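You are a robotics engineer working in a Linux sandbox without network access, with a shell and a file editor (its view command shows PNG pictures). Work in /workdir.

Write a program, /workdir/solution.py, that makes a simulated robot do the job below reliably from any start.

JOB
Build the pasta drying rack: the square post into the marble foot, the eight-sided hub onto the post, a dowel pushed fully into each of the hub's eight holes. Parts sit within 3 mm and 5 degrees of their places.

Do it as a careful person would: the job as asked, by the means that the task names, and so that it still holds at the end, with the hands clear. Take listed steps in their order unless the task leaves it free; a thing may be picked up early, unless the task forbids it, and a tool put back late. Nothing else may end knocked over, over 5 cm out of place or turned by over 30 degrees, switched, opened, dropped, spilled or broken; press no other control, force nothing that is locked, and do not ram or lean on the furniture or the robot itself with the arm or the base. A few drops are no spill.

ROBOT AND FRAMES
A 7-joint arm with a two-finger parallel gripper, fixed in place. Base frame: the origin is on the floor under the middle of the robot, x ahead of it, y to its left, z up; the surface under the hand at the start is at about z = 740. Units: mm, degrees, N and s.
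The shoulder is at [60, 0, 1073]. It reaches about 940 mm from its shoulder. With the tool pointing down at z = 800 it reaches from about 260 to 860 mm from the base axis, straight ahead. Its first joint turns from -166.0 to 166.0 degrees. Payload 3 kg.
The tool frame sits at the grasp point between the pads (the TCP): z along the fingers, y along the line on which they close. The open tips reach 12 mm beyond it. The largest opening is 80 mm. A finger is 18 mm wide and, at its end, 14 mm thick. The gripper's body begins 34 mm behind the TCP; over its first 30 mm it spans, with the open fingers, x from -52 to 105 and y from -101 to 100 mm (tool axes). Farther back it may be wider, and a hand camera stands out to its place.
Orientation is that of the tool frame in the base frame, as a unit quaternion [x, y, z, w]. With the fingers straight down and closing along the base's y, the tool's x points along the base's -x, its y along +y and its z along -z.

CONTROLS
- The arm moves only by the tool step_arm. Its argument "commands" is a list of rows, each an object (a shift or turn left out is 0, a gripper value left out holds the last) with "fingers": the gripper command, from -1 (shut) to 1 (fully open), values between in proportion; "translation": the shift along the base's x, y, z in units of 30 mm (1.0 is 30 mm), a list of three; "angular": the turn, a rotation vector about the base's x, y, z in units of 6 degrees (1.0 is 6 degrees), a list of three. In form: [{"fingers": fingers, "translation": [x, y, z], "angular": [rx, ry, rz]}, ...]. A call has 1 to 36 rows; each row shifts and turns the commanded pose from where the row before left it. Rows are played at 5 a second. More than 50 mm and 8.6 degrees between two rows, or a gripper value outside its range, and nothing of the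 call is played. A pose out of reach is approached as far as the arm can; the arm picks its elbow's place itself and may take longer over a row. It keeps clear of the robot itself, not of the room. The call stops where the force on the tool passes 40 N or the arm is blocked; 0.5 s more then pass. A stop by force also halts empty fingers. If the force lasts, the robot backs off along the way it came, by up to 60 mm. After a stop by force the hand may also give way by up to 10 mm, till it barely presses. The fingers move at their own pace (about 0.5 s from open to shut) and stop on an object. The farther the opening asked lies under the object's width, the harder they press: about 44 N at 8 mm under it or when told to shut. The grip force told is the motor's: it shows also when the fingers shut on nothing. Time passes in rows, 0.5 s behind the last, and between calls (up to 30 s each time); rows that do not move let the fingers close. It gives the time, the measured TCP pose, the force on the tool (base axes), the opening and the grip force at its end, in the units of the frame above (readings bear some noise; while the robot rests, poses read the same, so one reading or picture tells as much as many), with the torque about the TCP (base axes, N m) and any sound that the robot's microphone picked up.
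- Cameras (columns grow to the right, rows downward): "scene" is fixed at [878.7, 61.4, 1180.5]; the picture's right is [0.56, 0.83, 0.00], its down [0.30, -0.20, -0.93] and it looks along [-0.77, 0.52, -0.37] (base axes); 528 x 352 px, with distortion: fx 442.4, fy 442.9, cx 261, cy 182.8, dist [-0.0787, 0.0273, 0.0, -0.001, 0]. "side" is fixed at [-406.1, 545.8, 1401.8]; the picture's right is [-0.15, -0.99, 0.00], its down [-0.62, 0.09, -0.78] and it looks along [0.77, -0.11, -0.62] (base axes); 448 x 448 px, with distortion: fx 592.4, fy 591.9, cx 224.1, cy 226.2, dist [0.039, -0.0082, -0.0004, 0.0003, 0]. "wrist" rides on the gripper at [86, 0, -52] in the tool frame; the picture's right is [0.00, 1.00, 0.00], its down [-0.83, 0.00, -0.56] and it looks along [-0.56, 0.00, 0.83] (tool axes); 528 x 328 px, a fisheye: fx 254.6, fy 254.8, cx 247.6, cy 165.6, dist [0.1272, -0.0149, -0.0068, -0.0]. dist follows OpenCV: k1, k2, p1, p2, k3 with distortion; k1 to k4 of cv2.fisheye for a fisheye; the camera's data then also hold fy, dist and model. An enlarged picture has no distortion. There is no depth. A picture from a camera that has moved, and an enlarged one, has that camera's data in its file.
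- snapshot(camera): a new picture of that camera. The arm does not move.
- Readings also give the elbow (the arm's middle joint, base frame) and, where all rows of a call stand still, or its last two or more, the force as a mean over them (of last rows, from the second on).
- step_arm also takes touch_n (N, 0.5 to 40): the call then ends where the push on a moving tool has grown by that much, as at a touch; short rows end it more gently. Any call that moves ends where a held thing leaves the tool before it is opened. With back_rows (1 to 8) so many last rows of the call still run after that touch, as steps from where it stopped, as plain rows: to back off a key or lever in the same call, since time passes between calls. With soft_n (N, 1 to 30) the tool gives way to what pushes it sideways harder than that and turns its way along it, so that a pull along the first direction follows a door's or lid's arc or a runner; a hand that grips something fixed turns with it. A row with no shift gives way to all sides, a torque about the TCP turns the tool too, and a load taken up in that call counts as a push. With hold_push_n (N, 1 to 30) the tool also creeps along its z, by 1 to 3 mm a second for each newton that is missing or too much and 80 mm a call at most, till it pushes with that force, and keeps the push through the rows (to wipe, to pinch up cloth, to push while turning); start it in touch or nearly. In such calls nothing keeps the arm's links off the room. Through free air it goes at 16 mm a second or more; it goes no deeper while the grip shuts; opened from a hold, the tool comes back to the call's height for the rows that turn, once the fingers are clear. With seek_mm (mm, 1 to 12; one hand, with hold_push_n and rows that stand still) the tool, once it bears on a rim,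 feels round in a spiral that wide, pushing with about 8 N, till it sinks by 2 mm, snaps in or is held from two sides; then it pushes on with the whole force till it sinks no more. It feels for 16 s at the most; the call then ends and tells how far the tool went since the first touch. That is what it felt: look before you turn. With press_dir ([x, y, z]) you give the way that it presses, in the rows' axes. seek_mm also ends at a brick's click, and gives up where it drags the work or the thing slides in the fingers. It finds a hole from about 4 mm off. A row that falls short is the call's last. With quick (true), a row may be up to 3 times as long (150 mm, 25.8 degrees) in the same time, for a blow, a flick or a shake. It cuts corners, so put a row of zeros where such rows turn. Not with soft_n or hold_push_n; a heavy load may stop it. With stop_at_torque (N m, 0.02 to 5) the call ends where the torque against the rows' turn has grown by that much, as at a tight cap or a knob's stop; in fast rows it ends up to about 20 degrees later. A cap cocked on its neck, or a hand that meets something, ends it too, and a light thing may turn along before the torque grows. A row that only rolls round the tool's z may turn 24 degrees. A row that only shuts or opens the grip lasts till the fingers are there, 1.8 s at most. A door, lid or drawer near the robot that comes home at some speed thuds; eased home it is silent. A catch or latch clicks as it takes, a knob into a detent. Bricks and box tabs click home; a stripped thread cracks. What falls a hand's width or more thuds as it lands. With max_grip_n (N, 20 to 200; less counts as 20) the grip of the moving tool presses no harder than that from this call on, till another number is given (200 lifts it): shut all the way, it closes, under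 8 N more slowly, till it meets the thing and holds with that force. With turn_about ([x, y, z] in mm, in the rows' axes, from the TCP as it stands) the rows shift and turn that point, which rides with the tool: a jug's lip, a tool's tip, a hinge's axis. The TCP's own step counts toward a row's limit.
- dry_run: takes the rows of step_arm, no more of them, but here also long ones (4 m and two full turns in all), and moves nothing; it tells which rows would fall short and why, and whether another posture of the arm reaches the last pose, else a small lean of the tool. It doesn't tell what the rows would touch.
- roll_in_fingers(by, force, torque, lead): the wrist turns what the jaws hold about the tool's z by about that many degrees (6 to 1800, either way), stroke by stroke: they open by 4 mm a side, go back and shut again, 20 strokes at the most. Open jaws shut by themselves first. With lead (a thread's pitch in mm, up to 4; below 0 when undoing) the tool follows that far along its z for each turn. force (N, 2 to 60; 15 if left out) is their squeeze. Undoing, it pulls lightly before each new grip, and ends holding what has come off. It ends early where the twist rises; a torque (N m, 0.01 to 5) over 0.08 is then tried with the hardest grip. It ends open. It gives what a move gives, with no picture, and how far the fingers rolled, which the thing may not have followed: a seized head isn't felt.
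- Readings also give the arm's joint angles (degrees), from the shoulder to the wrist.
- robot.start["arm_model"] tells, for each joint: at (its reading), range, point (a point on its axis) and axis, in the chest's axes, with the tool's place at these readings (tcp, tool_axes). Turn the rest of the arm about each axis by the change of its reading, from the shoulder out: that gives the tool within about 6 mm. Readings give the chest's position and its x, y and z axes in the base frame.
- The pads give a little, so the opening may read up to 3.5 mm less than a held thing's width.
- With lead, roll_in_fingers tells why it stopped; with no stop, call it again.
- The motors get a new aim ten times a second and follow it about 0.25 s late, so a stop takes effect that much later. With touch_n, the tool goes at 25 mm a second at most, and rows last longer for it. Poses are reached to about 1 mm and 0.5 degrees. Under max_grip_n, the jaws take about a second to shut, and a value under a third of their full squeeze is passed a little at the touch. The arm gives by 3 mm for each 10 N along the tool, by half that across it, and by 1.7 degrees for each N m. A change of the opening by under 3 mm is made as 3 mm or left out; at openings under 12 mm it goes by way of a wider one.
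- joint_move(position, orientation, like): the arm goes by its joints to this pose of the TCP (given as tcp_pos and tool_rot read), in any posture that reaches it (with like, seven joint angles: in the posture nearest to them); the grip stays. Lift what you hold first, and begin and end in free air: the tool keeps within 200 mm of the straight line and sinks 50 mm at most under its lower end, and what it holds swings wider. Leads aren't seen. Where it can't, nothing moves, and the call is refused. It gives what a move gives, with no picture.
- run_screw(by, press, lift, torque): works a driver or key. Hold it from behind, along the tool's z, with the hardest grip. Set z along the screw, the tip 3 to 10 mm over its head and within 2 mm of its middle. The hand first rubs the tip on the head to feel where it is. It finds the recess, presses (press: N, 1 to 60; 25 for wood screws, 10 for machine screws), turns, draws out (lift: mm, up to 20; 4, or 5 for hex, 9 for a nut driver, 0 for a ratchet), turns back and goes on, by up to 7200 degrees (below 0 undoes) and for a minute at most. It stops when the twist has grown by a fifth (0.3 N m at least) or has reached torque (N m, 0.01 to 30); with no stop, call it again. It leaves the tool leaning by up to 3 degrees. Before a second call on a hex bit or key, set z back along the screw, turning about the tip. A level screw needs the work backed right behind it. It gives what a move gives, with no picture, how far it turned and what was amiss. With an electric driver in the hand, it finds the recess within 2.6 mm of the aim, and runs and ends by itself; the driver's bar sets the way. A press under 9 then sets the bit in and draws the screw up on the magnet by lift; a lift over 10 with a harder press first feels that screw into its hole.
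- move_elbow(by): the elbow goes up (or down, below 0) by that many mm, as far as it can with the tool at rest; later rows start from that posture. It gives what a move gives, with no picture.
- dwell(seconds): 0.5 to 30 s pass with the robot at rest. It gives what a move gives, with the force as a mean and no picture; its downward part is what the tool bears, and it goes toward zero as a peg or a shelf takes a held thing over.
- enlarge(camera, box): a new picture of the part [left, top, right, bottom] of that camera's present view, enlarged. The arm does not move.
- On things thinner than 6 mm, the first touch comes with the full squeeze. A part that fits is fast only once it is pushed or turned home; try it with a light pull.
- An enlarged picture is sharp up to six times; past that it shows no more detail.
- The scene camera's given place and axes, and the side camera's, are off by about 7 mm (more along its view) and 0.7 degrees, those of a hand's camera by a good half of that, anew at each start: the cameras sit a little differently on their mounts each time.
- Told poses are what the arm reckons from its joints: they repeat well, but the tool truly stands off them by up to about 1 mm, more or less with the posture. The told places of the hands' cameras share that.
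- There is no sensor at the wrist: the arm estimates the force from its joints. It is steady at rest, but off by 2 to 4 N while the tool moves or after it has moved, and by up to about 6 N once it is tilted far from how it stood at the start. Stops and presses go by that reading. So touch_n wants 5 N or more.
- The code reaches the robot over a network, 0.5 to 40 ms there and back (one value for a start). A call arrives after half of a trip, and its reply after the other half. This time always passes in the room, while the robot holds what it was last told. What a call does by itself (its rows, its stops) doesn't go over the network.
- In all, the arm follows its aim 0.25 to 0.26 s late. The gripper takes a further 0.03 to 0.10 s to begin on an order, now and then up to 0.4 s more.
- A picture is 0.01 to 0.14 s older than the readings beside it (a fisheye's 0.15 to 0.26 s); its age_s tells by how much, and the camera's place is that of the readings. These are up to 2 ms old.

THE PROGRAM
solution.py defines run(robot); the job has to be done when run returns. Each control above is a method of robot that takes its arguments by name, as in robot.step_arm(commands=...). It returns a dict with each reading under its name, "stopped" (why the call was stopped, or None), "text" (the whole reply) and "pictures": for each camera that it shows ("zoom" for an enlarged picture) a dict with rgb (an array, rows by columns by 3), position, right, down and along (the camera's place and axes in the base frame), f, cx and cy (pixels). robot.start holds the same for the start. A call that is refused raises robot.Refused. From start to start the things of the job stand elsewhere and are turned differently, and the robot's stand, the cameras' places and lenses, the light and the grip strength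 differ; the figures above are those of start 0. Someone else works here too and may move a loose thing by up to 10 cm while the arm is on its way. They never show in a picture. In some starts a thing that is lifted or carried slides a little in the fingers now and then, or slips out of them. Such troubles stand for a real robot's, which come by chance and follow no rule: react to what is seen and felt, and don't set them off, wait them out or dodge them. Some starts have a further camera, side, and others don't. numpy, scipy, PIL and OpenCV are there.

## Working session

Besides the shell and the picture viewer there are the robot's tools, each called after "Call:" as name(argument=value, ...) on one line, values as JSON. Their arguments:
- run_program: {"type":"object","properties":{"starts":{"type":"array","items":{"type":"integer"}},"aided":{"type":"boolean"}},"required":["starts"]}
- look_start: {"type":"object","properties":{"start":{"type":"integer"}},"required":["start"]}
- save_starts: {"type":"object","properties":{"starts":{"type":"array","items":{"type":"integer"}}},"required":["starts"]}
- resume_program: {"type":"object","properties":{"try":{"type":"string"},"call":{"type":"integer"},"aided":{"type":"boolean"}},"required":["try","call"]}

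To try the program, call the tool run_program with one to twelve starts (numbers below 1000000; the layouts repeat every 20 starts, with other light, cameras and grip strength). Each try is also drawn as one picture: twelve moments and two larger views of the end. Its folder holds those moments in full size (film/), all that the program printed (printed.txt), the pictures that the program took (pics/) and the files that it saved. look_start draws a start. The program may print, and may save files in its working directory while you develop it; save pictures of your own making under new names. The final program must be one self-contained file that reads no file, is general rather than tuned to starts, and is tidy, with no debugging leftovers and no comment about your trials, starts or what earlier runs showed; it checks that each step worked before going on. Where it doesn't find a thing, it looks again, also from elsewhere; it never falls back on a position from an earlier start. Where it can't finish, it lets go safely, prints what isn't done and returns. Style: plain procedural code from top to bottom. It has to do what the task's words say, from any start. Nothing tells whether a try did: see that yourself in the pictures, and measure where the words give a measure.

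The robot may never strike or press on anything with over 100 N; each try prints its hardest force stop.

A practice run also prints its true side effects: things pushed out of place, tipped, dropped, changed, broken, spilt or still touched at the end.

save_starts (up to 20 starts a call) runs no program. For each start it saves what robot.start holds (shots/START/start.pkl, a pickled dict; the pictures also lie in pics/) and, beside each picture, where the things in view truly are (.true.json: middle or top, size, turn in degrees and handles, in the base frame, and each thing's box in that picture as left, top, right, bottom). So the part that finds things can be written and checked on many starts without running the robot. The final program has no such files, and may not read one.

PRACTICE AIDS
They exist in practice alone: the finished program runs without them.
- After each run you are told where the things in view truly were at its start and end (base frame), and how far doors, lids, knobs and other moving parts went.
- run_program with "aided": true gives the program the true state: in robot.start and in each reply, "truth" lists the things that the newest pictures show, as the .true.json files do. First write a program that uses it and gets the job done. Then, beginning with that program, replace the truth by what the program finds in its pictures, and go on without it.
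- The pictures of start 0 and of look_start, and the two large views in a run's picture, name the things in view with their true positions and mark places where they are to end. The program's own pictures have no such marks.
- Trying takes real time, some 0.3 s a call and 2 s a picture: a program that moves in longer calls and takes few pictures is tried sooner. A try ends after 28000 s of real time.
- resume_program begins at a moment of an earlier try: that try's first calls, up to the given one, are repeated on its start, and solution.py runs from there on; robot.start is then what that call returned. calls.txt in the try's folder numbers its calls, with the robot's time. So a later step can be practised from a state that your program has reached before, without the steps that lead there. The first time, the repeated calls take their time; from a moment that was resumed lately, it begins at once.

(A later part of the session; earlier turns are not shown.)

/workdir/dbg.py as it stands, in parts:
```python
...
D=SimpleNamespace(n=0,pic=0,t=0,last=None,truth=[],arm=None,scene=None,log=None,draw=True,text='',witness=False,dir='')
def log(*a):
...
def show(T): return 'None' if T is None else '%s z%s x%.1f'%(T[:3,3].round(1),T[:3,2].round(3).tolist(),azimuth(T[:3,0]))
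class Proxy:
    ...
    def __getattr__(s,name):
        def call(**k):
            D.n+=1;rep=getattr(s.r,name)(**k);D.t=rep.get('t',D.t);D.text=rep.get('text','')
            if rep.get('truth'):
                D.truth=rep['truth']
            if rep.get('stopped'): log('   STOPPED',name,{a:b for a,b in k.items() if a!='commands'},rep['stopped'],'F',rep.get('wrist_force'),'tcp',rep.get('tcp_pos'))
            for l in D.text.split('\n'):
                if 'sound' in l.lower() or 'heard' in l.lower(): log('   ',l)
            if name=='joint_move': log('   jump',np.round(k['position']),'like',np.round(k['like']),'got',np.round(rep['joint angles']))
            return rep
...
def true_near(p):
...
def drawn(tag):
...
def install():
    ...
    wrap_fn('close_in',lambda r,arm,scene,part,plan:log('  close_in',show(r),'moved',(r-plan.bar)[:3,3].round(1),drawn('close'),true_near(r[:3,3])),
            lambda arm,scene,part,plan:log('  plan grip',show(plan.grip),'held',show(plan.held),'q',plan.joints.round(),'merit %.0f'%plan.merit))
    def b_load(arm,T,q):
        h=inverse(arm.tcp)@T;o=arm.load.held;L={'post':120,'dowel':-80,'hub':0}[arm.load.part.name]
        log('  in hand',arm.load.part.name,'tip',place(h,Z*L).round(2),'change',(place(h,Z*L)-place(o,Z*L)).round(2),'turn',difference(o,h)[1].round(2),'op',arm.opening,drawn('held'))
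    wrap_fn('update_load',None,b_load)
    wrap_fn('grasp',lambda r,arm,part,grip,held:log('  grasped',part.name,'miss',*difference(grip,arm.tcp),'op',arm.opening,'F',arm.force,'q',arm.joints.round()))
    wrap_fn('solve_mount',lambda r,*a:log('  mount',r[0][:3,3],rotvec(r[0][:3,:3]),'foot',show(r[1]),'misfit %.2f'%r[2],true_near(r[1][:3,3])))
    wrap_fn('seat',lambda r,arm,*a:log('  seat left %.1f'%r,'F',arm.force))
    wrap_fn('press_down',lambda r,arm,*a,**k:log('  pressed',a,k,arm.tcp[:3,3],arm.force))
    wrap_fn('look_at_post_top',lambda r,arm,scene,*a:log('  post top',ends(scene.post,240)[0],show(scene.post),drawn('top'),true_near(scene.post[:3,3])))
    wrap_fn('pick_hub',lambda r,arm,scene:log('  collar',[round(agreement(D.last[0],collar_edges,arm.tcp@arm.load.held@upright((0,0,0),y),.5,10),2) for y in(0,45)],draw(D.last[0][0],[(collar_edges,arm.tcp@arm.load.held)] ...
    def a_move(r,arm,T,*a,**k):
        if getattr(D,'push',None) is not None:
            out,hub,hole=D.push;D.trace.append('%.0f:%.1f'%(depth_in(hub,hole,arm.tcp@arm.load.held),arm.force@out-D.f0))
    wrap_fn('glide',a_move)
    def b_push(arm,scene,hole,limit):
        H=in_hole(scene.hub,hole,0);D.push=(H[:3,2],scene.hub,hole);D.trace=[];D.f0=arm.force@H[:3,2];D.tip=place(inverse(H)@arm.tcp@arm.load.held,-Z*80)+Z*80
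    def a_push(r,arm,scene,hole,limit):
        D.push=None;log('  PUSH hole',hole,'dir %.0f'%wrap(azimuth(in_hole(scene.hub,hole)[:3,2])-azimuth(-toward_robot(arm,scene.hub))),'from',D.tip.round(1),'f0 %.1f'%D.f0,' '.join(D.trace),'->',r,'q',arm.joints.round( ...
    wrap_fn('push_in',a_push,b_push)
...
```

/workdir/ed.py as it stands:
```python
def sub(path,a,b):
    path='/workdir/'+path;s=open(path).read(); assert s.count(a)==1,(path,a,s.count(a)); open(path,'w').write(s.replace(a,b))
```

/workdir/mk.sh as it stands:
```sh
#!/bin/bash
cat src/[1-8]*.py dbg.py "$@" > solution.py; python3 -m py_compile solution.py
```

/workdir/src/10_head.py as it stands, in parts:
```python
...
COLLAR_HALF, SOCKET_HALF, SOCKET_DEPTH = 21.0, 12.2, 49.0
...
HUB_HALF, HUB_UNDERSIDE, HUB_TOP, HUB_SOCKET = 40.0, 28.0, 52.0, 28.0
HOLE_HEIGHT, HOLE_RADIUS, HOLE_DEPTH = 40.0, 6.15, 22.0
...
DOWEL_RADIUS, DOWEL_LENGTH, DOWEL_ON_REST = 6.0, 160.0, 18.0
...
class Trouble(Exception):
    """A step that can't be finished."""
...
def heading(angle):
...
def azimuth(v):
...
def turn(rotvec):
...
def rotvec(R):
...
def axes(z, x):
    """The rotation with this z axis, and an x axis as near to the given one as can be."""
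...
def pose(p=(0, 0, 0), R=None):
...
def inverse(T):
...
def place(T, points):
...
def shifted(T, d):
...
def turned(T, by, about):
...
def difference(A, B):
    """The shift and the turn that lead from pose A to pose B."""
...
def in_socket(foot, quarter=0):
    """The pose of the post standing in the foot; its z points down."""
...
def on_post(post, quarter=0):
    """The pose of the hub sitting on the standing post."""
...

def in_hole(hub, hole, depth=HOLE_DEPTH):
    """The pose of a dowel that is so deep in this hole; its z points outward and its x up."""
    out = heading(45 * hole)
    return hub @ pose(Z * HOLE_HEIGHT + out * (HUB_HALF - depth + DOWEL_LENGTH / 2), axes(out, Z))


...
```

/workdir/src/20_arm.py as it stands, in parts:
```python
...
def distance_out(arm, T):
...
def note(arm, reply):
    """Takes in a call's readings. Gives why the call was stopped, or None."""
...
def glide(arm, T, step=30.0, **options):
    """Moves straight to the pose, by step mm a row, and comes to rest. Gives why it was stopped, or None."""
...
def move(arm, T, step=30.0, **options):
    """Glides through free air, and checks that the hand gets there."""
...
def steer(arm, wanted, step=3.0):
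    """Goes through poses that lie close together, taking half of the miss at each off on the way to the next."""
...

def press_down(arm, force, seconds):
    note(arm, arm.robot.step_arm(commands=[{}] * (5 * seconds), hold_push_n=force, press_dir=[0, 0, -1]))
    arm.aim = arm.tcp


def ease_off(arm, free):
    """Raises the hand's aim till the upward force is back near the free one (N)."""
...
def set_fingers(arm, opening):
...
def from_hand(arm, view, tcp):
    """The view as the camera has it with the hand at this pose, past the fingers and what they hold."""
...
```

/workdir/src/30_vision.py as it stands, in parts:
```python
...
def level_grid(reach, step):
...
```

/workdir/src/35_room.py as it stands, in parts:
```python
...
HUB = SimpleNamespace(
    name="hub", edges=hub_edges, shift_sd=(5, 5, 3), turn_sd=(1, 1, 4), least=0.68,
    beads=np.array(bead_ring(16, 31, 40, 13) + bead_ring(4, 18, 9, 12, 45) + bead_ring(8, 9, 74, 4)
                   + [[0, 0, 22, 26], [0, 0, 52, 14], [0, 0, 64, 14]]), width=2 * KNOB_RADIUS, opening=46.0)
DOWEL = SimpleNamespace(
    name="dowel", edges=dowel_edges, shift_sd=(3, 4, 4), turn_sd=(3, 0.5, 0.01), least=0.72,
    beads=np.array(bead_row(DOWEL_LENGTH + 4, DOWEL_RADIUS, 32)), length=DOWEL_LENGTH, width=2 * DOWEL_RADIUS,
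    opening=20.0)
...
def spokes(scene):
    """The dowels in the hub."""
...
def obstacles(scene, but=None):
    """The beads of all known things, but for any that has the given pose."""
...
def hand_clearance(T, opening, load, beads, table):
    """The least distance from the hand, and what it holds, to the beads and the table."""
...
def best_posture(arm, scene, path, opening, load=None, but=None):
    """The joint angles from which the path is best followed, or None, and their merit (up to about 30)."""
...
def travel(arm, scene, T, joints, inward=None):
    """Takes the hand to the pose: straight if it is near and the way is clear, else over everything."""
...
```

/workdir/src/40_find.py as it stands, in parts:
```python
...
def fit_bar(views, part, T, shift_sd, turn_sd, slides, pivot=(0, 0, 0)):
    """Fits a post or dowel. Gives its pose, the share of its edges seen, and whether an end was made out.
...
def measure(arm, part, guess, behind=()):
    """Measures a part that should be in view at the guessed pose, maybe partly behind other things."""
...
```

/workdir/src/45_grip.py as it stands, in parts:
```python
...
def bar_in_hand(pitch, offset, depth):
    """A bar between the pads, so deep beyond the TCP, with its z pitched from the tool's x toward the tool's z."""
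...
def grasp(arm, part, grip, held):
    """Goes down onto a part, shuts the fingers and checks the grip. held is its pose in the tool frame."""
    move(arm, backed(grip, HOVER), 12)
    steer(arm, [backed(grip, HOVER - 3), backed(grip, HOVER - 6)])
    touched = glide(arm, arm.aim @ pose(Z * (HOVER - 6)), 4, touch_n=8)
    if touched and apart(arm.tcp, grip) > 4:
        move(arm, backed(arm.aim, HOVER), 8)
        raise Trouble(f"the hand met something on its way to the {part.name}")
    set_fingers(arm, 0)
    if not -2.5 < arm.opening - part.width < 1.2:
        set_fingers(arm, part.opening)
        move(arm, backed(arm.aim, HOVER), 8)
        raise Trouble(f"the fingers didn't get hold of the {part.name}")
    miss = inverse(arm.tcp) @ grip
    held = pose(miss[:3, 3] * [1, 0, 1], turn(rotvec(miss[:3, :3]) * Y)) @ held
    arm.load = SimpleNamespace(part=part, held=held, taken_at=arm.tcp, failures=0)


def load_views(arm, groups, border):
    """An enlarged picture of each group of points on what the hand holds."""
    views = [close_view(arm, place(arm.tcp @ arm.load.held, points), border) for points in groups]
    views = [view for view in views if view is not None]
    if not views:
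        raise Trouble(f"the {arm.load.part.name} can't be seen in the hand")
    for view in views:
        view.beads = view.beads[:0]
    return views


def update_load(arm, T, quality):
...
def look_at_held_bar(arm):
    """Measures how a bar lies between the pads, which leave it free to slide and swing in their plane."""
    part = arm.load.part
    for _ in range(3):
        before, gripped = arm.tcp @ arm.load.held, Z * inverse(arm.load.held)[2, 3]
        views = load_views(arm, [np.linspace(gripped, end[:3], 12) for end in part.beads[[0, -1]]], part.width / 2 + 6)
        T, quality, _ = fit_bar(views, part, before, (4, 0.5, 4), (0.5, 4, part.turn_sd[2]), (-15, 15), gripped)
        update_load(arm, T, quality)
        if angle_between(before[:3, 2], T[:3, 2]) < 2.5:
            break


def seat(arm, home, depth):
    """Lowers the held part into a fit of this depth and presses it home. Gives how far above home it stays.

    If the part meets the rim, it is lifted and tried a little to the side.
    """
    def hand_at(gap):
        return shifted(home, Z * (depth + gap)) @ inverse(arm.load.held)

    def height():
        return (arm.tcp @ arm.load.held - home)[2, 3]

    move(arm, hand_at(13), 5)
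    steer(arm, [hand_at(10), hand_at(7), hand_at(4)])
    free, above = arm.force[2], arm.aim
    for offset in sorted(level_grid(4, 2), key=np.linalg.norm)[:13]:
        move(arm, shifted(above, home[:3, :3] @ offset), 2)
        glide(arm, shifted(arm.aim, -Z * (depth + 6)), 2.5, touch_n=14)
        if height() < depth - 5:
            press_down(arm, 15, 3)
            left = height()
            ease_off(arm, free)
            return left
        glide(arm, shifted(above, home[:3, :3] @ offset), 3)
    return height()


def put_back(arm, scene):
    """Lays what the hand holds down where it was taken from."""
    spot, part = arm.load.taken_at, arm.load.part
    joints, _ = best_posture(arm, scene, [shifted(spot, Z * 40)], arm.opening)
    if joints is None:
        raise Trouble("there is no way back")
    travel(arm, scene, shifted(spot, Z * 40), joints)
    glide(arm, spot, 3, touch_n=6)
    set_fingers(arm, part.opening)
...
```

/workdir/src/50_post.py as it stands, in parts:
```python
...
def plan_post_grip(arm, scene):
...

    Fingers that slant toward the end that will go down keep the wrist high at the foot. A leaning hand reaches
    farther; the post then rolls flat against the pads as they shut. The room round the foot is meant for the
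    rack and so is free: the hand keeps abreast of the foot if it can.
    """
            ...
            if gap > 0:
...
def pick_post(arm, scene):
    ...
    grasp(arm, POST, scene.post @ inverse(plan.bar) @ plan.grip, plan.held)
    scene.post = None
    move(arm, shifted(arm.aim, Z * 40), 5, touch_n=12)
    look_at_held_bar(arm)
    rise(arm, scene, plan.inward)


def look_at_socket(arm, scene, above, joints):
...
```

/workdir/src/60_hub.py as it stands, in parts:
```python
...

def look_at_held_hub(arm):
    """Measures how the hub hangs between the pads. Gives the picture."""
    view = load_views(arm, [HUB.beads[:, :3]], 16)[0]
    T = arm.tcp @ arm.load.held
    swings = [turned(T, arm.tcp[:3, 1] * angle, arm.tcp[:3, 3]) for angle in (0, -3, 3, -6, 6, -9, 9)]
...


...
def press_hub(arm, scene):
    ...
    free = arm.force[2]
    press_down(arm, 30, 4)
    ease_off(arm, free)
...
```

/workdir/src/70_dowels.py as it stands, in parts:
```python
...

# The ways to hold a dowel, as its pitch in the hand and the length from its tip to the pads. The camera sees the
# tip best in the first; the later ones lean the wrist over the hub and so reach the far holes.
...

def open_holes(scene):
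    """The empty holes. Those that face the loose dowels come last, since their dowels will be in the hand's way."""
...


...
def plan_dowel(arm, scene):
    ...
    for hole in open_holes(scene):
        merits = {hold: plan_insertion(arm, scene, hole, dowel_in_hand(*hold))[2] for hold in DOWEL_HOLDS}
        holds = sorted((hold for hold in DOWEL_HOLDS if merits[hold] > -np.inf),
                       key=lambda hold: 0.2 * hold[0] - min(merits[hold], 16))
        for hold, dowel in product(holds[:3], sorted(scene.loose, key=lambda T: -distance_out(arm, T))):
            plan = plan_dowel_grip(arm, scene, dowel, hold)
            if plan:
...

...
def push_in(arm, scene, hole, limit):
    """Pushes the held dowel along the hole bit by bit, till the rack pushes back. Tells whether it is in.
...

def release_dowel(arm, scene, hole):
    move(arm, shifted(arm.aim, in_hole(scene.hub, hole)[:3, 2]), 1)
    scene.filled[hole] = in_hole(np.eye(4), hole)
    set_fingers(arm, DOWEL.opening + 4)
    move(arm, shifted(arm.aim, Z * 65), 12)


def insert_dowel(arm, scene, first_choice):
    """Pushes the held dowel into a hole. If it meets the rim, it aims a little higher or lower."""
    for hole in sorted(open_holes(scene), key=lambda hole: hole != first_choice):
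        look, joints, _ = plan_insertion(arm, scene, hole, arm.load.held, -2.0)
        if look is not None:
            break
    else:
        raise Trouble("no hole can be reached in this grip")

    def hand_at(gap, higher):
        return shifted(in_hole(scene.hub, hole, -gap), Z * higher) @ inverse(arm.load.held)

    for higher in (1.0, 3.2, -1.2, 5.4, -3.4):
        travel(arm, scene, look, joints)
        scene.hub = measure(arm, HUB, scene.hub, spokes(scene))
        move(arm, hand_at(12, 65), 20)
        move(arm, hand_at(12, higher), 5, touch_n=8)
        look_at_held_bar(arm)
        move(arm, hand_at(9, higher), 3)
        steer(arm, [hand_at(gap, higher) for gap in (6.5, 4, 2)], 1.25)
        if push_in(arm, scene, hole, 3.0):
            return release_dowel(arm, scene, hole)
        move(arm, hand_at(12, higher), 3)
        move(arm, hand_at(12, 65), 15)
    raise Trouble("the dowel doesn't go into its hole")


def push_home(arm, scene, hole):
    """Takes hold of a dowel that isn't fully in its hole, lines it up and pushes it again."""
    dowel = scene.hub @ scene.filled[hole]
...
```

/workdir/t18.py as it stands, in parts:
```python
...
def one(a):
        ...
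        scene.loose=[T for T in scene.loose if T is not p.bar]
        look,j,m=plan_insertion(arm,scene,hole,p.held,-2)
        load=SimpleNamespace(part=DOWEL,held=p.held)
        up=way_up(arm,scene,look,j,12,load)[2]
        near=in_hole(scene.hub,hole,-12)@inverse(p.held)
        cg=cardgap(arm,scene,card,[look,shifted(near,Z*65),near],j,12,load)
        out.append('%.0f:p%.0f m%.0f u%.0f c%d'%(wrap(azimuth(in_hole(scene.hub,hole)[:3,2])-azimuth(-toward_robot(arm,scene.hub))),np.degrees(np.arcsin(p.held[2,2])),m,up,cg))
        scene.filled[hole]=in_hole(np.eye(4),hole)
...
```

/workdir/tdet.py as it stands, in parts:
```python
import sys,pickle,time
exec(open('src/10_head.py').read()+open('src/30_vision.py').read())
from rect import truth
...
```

```bash
cd /workdir; rm -rf old/src_019; cp -r src old/src_019; python3 - <<'E'
from ed import sub
f='src/20_arm.py'
sub(f,'''def press_down(arm, force, seconds):
    note(arm, arm.robot.step_arm(commands=[{}] * (5 * seconds), hold_push_n=force, press_dir=[0, 0, -1]))
    arm.aim = arm.tcp
''','''def press_down(arm, force, rows, goal=None):
    """Presses down with the force (N) for so many rows. In the first two the hand turns and shifts to the goal."""
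    d, w = difference(arm.tcp, arm.tcp if goal is None else goal)
    half = {"translation": (d * [1, 1, 0] / 60).tolist(), "angular": (w / 12).tolist()}
    note(arm, arm.robot.step_arm(commands=[half] * 2 + [{}] * (rows - 2), hold_push_n=float(np.clip(force, 1, 30)),
                                 press_dir=[0, 0, -1]))
    arm.aim = arm.tcp
''')
f='src/45_grip.py'
sub(f,'''    arm.load = SimpleNamespace(part=part, held=held, taken_at=arm.tcp, failures=0)''','''    arm.load = SimpleNamespace(part=part, held=held, roll=0.0, taken_at=arm.tcp, failures=0)''')
sub(f,'''    views = [view for view in views if view is not None]
    if not views:
        raise Trouble(f"the {arm.load.part.name} can't be seen in the hand")''','''    views = [from_hand(arm, view, arm.tcp) for view in views if view is not None]
    if not views:
        raise Trouble(f"the {arm.load.part.name} can't be seen in the hand")''')
sub(f,'''        T, quality, _ = fit_bar(views, part, before, (4, 0.5, 4), (0.5, 4, part.turn_sd[2]), (-15, 15), gripped)
        update_load(arm, T, quality)
''','''        fits = []
        for swing in (0, 3, -3, 6, -6, 10, -10):
            T = turned(before, arm.tcp[:3, 1] * swing, place(before, gripped))
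            fits.append(fit_bar(views, part, T, (4, 0.5, 4), (0.5, 4, part.turn_sd[2]), (-15, 15), gripped))
            if fits[-1][1] > 0.88:
                break
        T, quality, _ = max(fits, key=lambda result: result[1] + 0.05 * result[2])
        update_load(arm, T, quality)
''')
s=open(f).read();a=s.index('def seat(');b=s.index('def put_back')
s=s[:a]+'''def seat(arm, home, depth, look):
    """Lowers the held part into a square fit of this depth and presses it home. Tells whether it went in.

    Where the part meets the rim, it is twisted under a light push till it sinks. If it doesn't, it is lifted,
    measured again by look, and tried a little to the side.
    """
    def hand_at(gap, twist=0.0):
        aimed = turned(shifted(home, home[:3, :3] @ offset + Z * (depth + gap)), Z * twist, home[:3, 3])
        return aimed @ inverse(arm.load.held)

    def sunk():
        return depth - (arm.tcp @ arm.load.held - home)[2, 3]

    twists = np.copysign(1.5, arm.load.roll) * np.r_[-1, -2, -1:max(2, abs(arm.load.roll) / 1.5) + 1]
    for offset in sorted(level_grid(5, 2.5), key=np.linalg.norm)[:13]:
        look(arm)
        move(arm, hand_at(13), 5)
        steer(arm, [hand_at(10), hand_at(7), hand_at(4)])
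        free = arm.force[2]
        glide(arm, shifted(arm.aim, -Z * (depth + 6)), 2.5, touch_n=12)
        rim = min(sunk(), 4.0)
        for twist in twists:
            if sunk() > max(rim + 3.5, 5):
                press_down(arm, free + 15, 20)
                went_in = sunk() > 0.6 * depth
                ease_off(arm, free)
                if went_in:
                    return True
                break
            press_down(arm, free + 8, 3, hand_at(0, twist))
        glide(arm, shifted(arm.aim, Z * (sunk() + 16)), 3)
    return False


'''+s[b:]
open(f,'w').write(s)
f='src/50_post.py'
sub(f,'''    Fingers that slant toward the end that will go down keep the wrist high at the foot. A leaning hand reaches
    farther; the post then rolls flat against the pads as they shut. The room round the foot is meant for the
    rack and so is free: the hand keeps abreast of the foot if it can.''','''    Fingers that slant toward the end that will go down keep the wrist high at the foot. A leaning hand reaches
    farther; the post then rolls toward the pads as they shut, though maybe not all the way. The room round the
    foot is meant for the rack and so is free: the hand keeps abreast of the foot if it can.''')
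sub(f,'''    scene.post = None
    move(arm, shifted(arm.aim, Z * 40), 5, touch_n=12)''','''    arm.load.roll = rotvec((inverse(plan.grip @ plan.held) @ plan.bar)[:3, :3])[2]
    scene.post = None
    move(arm, shifted(arm.aim, Z * 40), 5, touch_n=12)''')
sub(f,'''    look_at_held_bar(arm)
    if seat(arm, in_socket(scene.foot, quarter), SOCKET_DEPTH) > 18:
        move(arm, shifted(arm.aim, Z * 70), 5)
''','''    if not seat(arm, in_socket(scene.foot, quarter), SOCKET_DEPTH, look_at_held_bar):
        move(arm, shifted(arm.aim, Z * 50), 10)
''')
f='src/60_hub.py'
sub(f,'''    look_at_held_hub(arm)
    if seat(arm, on_post(scene.post, quarter), HUB_SOCKET) > 8:
        move(arm, shifted(arm.aim, Z * 45), 5)
''','''    if not seat(arm, on_post(scene.post, quarter), HUB_SOCKET, look_at_held_hub):
        move(arm, shifted(arm.aim, Z * 25), 5)
''')
sub(f,"press_down(arm, 30, 4)","press_down(arm, 30, 20)")
E
grep -n "roll" src/45_grip.py src/50_post.py | head; sed -n '/^def bar_grip/,/^def can_follow/p' src/45_grip.py
```

```text
src/45_grip.py:60:    arm.load = SimpleNamespace(part=part, held=held, roll=0.0, taken_at=arm.tcp, failures=0)
src/45_grip.py:111:    twists = np.copysign(1.5, arm.load.roll) * np.r_[-1, -2, -1:max(2, abs(arm.load.roll) / 1.5) + 1]
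src/50_post.py:22:    farther; the post then rolls toward the pads as they shut, though maybe not all the way. The room round the
src/50_post.py:60:    arm.load.roll = rotvec((inverse(plan.grip @ plan.held) @ plan.bar)[:3, :3])[2]
def bar_grip(arm, bar, sign, lean, held):
    """A grip on a lying bar, with the hand leaning toward the robot, and the low way to it from that side."""
    inward = level(np.cross(bar[:3, 2], Z))
    inward *= 1 if inward @ toward_robot(arm, bar) > 0 else -1
    grip = pose(bar[:3, 3], axes(sign * bar[:3, 2], Z + inward * np.tan(np.radians(lean)))) @ inverse(held)
    path = [shifted(backed(grip, HOVER), inward * 80 + Z * 35), backed(grip, HOVER), grip]
    return SimpleNamespace(bar=bar, held=held, grip=grip, inward=inward, path=path, joints=None)


def can_follow(arm, scene, part, plan):
```

```bash
cd /workdir; python3 - <<'E'
from ed import sub
sub('src/50_post.py',"rotvec((inverse(plan.grip @ plan.held) @ plan.bar)[:3, :3])[2]","azimuth(Z @ (plan.grip @ plan.held)[:3, :3])")
f='src/45_grip.py'
sub(f,'''        rim = min(sunk(), 4.0)
        for twist in twists:
            if sunk() > max(rim + 3.5, 5):
                press_down(arm, free + 15, 20)
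                went_in = sunk() > 0.6 * depth
                ease_off(arm, free)
                if went_in:
                    return True
                break
            press_down(arm, free + 8, 3, hand_at(0, twist))
        glide(arm, shifted(arm.aim, Z * (sunk() + 16)), 3)
''','''        entered = min(sunk(), 3) + 4
        for twist in twists:
            if sunk() < entered:
                press_down(arm, free + 8, 3, hand_at(0, twist))
        if sunk() >= entered:
            press_down(arm, free + 15, 20)
            if sunk() > 0.6 * depth:
                ease_off(arm, free)
                return True
        glide(arm, shifted(arm.aim, Z * (sunk() + 16)), 3)
''')
f='src/70_dowels.py'
s=open(f).read()
a=s.index('# The ways to hold');b=s.index('def open_holes')
s=s[:a]+'''# The ways to hold a dowel, the best first, as its pitch in the hand and the length from its tip to the pads.
# Those round 180 degrees turn the hand about; the last ones lean the wrist over the hub and so reach the far holes.
DOWEL_HOLDS = ((-8, 54), (0, 54), (188, 54), (8, 54), (180, 54), (14, 70), (173, 54), (20, 77), (26, 85), (32, 98))


def dowel_in_hand(pitch, length, depth=6.0):
    return bar_in_hand(pitch, DOWEL_LENGTH / 2 - length, depth)


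def plan_insertion(arm, scene, hole, held, margin=2.0):
    """The best way to fill the hole from this hold, if its merit is finite.

    It tells the hand's roll about the dowel, the pose from which to look at the hub first, and the posture for that.
    """
    best = SimpleNamespace(merit=-np.inf)
    for roll, side in product((0, 12, -12, 24, -24), (58, -58)):
        near, home = (in_hole(scene.hub, hole, depth, roll) for depth in (-12, HOLE_DEPTH + 5))
        across, up = near[:3, :3] @ [75, side, 0], near[:3, 0] * 45
        near, home = near @ inverse(held), home @ inverse(held)
        look = pose(place(scene.hub, Z * HOLE_HEIGHT) + across, near[:3, :3])
        if (best.merit < 20 - 0.3 * abs(roll) and across[2] > 55
                and hand_clearance(home, DOWEL.opening, None, obstacles(scene), scene.table) > margin):
            joints, merit = best_posture(arm, scene, [look, shifted(near, up), near, home], DOWEL.opening)
            if merit - 0.3 * abs(roll) > best.merit:
                best = SimpleNamespace(roll=roll, look=look, joints=joints, merit=merit - 0.3 * abs(roll))
    return best


'''+s[b:]
open(f,'w').write(s)
sub(f,'''        merits = {hold: plan_insertion(arm, scene, hole, dowel_in_hand(*hold))[2] for hold in DOWEL_HOLDS}
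        holds = sorted((hold for hold in DOWEL_HOLDS if merits[hold] > -np.inf),
                       key=lambda hold: 0.2 * hold[0] - min(merits[hold], 16))
        for hold, dowel in product(holds[:3], sorted(scene.loose, key=lambda T: -distance_out(arm, T))):
''','''        merits = {hold: min(plan_insertion(arm, scene, hole, dowel_in_hand(*hold)).merit, 14) - rank
                  for rank, hold in enumerate(DOWEL_HOLDS)}
        holds = sorted((hold for hold in DOWEL_HOLDS if merits[hold] > -np.inf), key=lambda hold: -merits[hold])
        for hold, dowel in product(holds[:4], sorted(scene.loose, key=lambda T: -distance_out(arm, T))):
''')
s=open(f).read()
a=s.index('def release_dowel');b=s.index('def push_home')
s=s[:a]+'''def release_dowel(arm, scene, hole):
    up = (arm.tcp @ arm.load.held)[:3, 0]
    move(arm, shifted(arm.aim, in_hole(scene.hub, hole)[:3, 2]), 1)
    scene.filled[hole] = in_hole(np.eye(4), hole)
    set_fingers(arm, DOWEL.opening + 4)
    move(arm, shifted(arm.aim, up * 60), 12)


def insert_dowel(arm, scene, first_choice):
    """Pushes the held dowel into a hole. If it meets the rim, it aims a little higher or lower."""
    for hole in sorted(open_holes(scene), key=lambda hole: hole != first_choice):
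        plan = plan_insertion(arm, scene, hole, arm.load.held, -2.0)
        if plan.merit > -np.inf:
            break
    else:
        raise Trouble("no hole can be reached in this grip")

    def hand_at(gap, higher):
        return in_hole(scene.hub, hole, -gap, plan.roll) @ pose(X * higher) @ inverse(arm.load.held)

    for higher in (1.0, 3.2, -1.2, 5.4, -3.4):
        travel(arm, scene, plan.look, plan.joints)
        scene.hub = measure(arm, HUB, scene.hub, spokes(scene))
        move(arm, hand_at(12, 55), 20)
        move(arm, hand_at(12, higher), 5, touch_n=8)
        look_at_held_bar(arm)
        move(arm, hand_at(9, higher), 3)
        steer(arm, [hand_at(gap, higher) for gap in (6.5, 4, 2)], 1.25)
        if push_in(arm, scene, hole, 3.0):
            return release_dowel(arm, scene, hole)
        move(arm, hand_at(12, higher), 3)
        move(arm, hand_at(12, 55), 15)
    raise Trouble("the dowel doesn't go into its hole")


'''+s[b:]
open(f,'w').write(s)
sub('src/10_head.py','''def in_hole(hub, hole, depth=HOLE_DEPTH):
    """The pose of a dowel that is so deep in this hole; its z points outward and its x up."""
    out = heading(45 * hole)
    return hub @ pose(Z * HOLE_HEIGHT + out * (HUB_HALF - depth + DOWEL_LENGTH / 2), axes(out, Z))''','''def in_hole(hub, hole, depth=HOLE_DEPTH, roll=0.0):
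    """The pose of a dowel that is so deep in this hole; its z points outward, and its x up but for the roll."""
    out = heading(45 * hole)
    return hub @ pose(Z * HOLE_HEIGHT + out * (HUB_HALF - depth + DOWEL_LENGTH / 2), axes(out, Z) @ turn(Z * roll))''')
sub('t18.py',"look,j,m=plan_insertion(arm,scene,hole,p.held,-2)","q=plan_insertion(arm,scene,hole,p.held,-2);look,j,m=q.look,q.joints,q.merit")
sub('t18.py',"near=in_hole(scene.hub,hole,-12)@","near=in_hole(scene.hub,hole,-12,q.roll)@")
sub('t18.py',"'%.0f:p%.0f m%.0f u%.0f c%d'%(","'%.0f:p%.0f r%d m%.0f c%d'%(")
sub('t18.py',"np.degrees(np.arcsin(p.held[2,2])),m,up,cg)","np.degrees(np.arctan2(p.held[2,2],p.held[0,2]))%360,q.roll,m,cg)")
E
python3 t18.py 0 | sed 's/p352/p-8/g'
```

```text
0 r641 | 66:p188 r0 m24 c157 | 21:p-8 r-12 m18 c154 | 111:p-8 r0 m24 c181 | -24:p-8 r0 m18 c69 | -69:p-8 r0 m24 c39 | 156:p-8 r0 m24 c221 | -114:p-8 r0 m24 c94 | -159:p-8 r0 m24 c183 4s
1 r700 | 76:p-8 r0 m13 c147 | 31:p180 r-12 m16 c139 | 121:p-8 r0 m24 c167 | -14:p8 r12 m17 c58 | 166:p-8 r0 m24 c208 | -59:p-8 r12 m20 c32 | -104:p-8 r0 m24 c84 | -149:p-8 r0 m24 c172 3s
2 r687 | 55:p188 r-12 m20 c168 | 100:p-8 r0 m24 c163 | 10:p8 r0 m19 c106 | -35:p-8 r24 m16 c52 | 145:p-8 r0 m24 c212 | -80:p-8 r0 m24 c75 | -125:p-8 r0 m24 c113 | -170:p-8 r0 m25 c206 3s
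3 r658 | 54:p188 r0 m24 c168 | 99:p-8 r0 m24 c210 | 9:p0 r0 m23 c155 | 144:p-8 r0 m24 c262 | -36:p-8 r12 m20 c97 | -81:p-8 r0 m24 c91 | -171:p-8 r0 m25 c238 | -126:p-8 r0 m24 c146 3s
4 r647 | 81:p-8 r0 m15 c191 | 36:p188 r0 m24 c148 | 126:p-8 r0 m24 c228 | -9:p0 r0 m24 c110 | -54:p-8 r0 m24 c51 | 171:p-8 r0 m24 c243 | -99:p-8 r0 m24 c98 | -144:p-8 r0 m24 c176 2s
5 r664 | 62:p188 r0 m24 c175 | 107:p-8 r0 m24 c209 | 17:p0 r0 m18 c158 | -28:p-8 r12 m17 c88 | 152:p-8 r0 m24 c249 | -73:p-8 r0 m24 c62 | -163:p-8 r0 m25 c211 | -118:p-8 r0 m24 c120 3s
6 r624 | 70:p188 r0 m24 c144 | 115:p-8 r0 m24 c177 | 25:p-8 r-12 m15 c143 | -20:p-8 r0 m25 c85 | 160:p-8 r0 m24 c228 | -65:p-8 r0 m24 c77 | -110:p-8 r0 m24 c120 | -155:p-8 r0 m24 c213 3s
7 r676 | 62:p188 r0 m24 c132 | 17:p0 r-12 m18 c123 | 107:p-8 r0 m24 c158 | -28:p-8 r24 m16 c55 | 152:p-8 r0 m24 c209 | -73:p-8 r0 m24 c65 | -118:p-8 r0 m24 c101 | -163:p-8 r0 m25 c194 3s
8 r559 | 80:p0 r0 m17 c142 | 35:p188 r0 m24 c113 | 125:p-8 r0 m24 c170 | -10:p-8 r0 m25 c54 | -55:p-8 r0 m24 c8 | 170:p-8 r0 m24 c201 | -100:p-8 r0 m24 c67 | -145:p-8 r0 m24 c154 3s
9 r715 | 72:p188 r0 m17 c207 | 117:p-8 r0 m24 c176 | 27:p173 r-12 m16 c144 | -18:p8 r24 m13 c56 | -63:p-8 r12 m20 c29 | 162:p-8 r0 m24 c213 | -108:p-8 r0 m24 c84 | -153:p-8 r0 m24 c173 3s
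10 r616 | 67:p188 r0 m24 c151 | 22:p-8 r0 m17 c128 | 112:p-8 r0 m24 c175 | -23:p-8 r0 m24 c66 | -68:p-8 r0 m24 c41 | 157:p-8 r0 m24 c217 | -113:p-8 r0 m24 c93 | -158:p-8 r0 m24 c183 4s
11 r587 | 62:p188 r0 m24 c164 | 17:p-8 r0 m20 c146 | 107:p-8 r0 m24 c193 | -28:p-8 r0 m24 c82 | 152:p-8 r0 m24 c234 | -73:p-8 r0 m24 c52 | -118:p-8 r0 m24 c107 | -163:p-8 r0 m25 c197 3s
12 r695 | 44:p188 r-12 m18 c172 | 89:p-8 r0 m22 c170 | -1:p8 r0 m16 c107 | 134:p-8 r0 m24 c216 | -46:p-8 r12 m20 c49 | -91:p-8 r0 m24 c76 | 179:p-8 r0 m25 c217 | -136:p-8 r0 m24 c133 3s
13 r720 | 77:p-8 r0 m14 c200 | 32:p173 r-12 m16 c142 | 122:p-8 r0 m24 c171 | -13:p20 r12 m17 c42 | -58:p-8 r12 m20 c12 | 167:p-8 r0 m24 c204 | -103:p-8 r0 m24 c70 | -148:p-8 r0 m24 c157 3s
14 r682 | 61:p188 r0 m24 c148 | 106:p-8 r0 m24 c175 | 16:p8 r-12 m17 c139 | -29:p-8 r24 m16 c52 | 151:p-8 r0 m24 c221 | -74:p-8 r0 m24 c51 | -119:p-8 r0 m24 c101 | -164:p-8 r0 m25 c191 3s
15 r731 | 78:p-8 r0 m14 c212 | 33:p173 r-12 m9 c162 | 123:p-8 r0 m24 c189 | -12:p26 r12 m17 c56 | -57:p-8 r12 m14 c11 | 168:p-8 r0 m24 c212 | -102:p-8 r0 m24 c70 | -147:p-8 r0 m24 c155 3s
16 r625 | 84:p-8 r12 m16 c210 | 39:p188 r0 m24 c132 | -6:p-8 r0 m24 c92 | 129:p-8 r0 m24 c209 | -51:p-8 r0 m24 c35 | 174:p-8 r0 m25 c220 | -96:p-8 r0 m24 c74 | -141:p-8 r0 m24 c149 3s
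17 r613 | 64:p188 r0 m24 c152 | 109:p-8 r0 m24 c194 | 19:p-8 r0 m19 c132 | 154:p-8 r0 m24 c242 | -26:p-8 r0 m24 c79 | -71:p-8 r0 m24 c101 | -161:p-8 r0 m24 c236 | -116:p-8 r0 m24 c146 3s
18 r740 | 63:p188 r-12 m20 c162 | 108:p-8 r0 m24 c192 | 18:p26 r0 m7 c116 | -27:p8 r24 m12 c53 | 153:p-8 r0 m24 c206 | -72:p-8 r12 m20 c35 | -117:p-8 r0 m24 c84 | -162:p-8 r0 m25 c173 3s
19 r704 | 72:p0 r0 m13 c145 | 27:p173 r-12 m16 c138 | 117:p-8 r0 m24 c171 | -18:p8 r12 m17 c63 | -63:p-8 r12 m20 c36 | 162:p-8 r0 m24 c212 | -108:p-8 r0 m24 c88 | -153:p-8 r0 m24 c177 3s
```

```bash
cd /workdir; for s in 1 2; do python3 t18.py $s | sed 's/p352/p-8/g' | grep "FAIL\| m-\| c-\| m[0-5] " ; done; python3 - <<'E'
from ed import sub
sub('dbg.py',"'op',arm.opening,drawn('held'))","'op',arm.opening,drawn('held'),*(('roll %.0f'%arm.load.roll,show(T),true_near(T[:3,3])) if L==120 else ()))")
sub('dbg.py',"log('  seat left %.1f'%r,'F',arm.force)","log('  seat',r,'left %.1f'%(arm.tcp@arm.load.held-a[0])[2,3],'F',arm.force)")
sub('dbg.py',"log('  pressed',a,k,arm.tcp[:3,3],arm.force)","log('  pressed',round(a[0],1),a[1],show(arm.tcp@arm.load.held),arm.force)")
sub('dbg.py',"D.n+=1;rep=getattr(s.r,name)(**k);","rep=getattr(s.r,name)(**k);D.n+=1;")
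sub('dbg.py',"'from',D.tip.round(1),","'pitch %.0f roll %.0f'%(np.degrees(np.arctan2(arm.load.held[2,2],arm.load.held[0,2])),np.degrees(np.arcsin(arm.tcp[2,1]))),'from',D.tip.round(1),")
E
rm -f resume.txt; ./mk.sh
```

```text
10 r617 | 47:p188 r0 m24 c109 | 92:p-8 r0 m22 c126 | 2:p-8 r0 m25 c51 | 137:p-8 r0 m24 c163 | -43:p-8 r0 m24 c-4 | -88:p-8 r0 m24 c46 | -133:p-8 r0 m24 c128 | -178:p-8 r0 m25 c185 3s
12 r741 | 46:p180 r-24 m16 c167 | 91:p-8 r0 m24 c186 | 1:p26 r0 m5 c-999 | -44:p0 r24 m16 c45 | 136:p-8 r0 m24 c135 | -89:p-8 r0 m24 c53 | -134:p-8 r0 m24 c85 | -179:p-8 r0 m25 c179 3s
13 r741 | 86:p-8 r0 m21 c183 | 41:p173 r-12 m12 c142 | -4:p26 r0 m6 c53 | 131:p-8 r0 m24 c150 | -49:p0 r24 m16 c-3 | -94:p-8 r0 m24 c39 | 176:p-8 r0 m25 c180 | -139:p-8 r0 m24 c117 2s
18 r740 | 98:p-8 r0 m24 c167 | 53:p180 r-12 m15 c127 | 8:p26 r0 m7 c40 | -37:p8 r24 m13 c-1 | 143:p-8 r0 m24 c147 | -82:p-8 r0 m17 c31 | -127:p-8 r0 m24 c100 | -172:p-8 r0 m25 c163 3s
8 r570 | 97:p-8 r0 m24 c108 | 52:p188 r0 m24 c103 | 7:p-8 r0 m22 c38 | 142:p-8 r0 m24 c141 | -38:p-8 r0 m24 c-3 | -83:p-8 r0 m24 c39 | -173:p-8 r0 m25 c168 | -128:p-8 r0 m24 c118 3s
9 r749 | 86:p-8 r0 m18 c223 | 41:p173 r-12 m5 c-999 | 131:p-8 r0 m24 c173 | -49:p0 r24 m16 c52 | 176:p-8 r0 m25 c211 | -94:p-8 r0 m24 c76 | -139:p-8 r0 m24 c121 | FAIL [-4] 2s
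14 r713 | 72:p0 r0 m13 c181 | 27:p173 r-12 m16 c136 | 117:p-8 r0 m24 c160 | -18:p8 r24 m13 c22 | -63:p-8 r12 m20 c-1 | 162:p-8 r0 m24 c187 | -108:p-8 r0 m24 c51 | -153:p-8 r0 m24 c135 3s
18 r753 | 98:p-8 r0 m24 c174 | 53:p173 r-12 m16 c130 | 143:p-8 r0 m24 c124 | -37:p8 r24 m13 c25 | -82:p-8 r12 m20 c50 | -172:p-8 r0 m25 c165 | -127:p-8 r0 m24 c84 | FAIL [8] 2s
```

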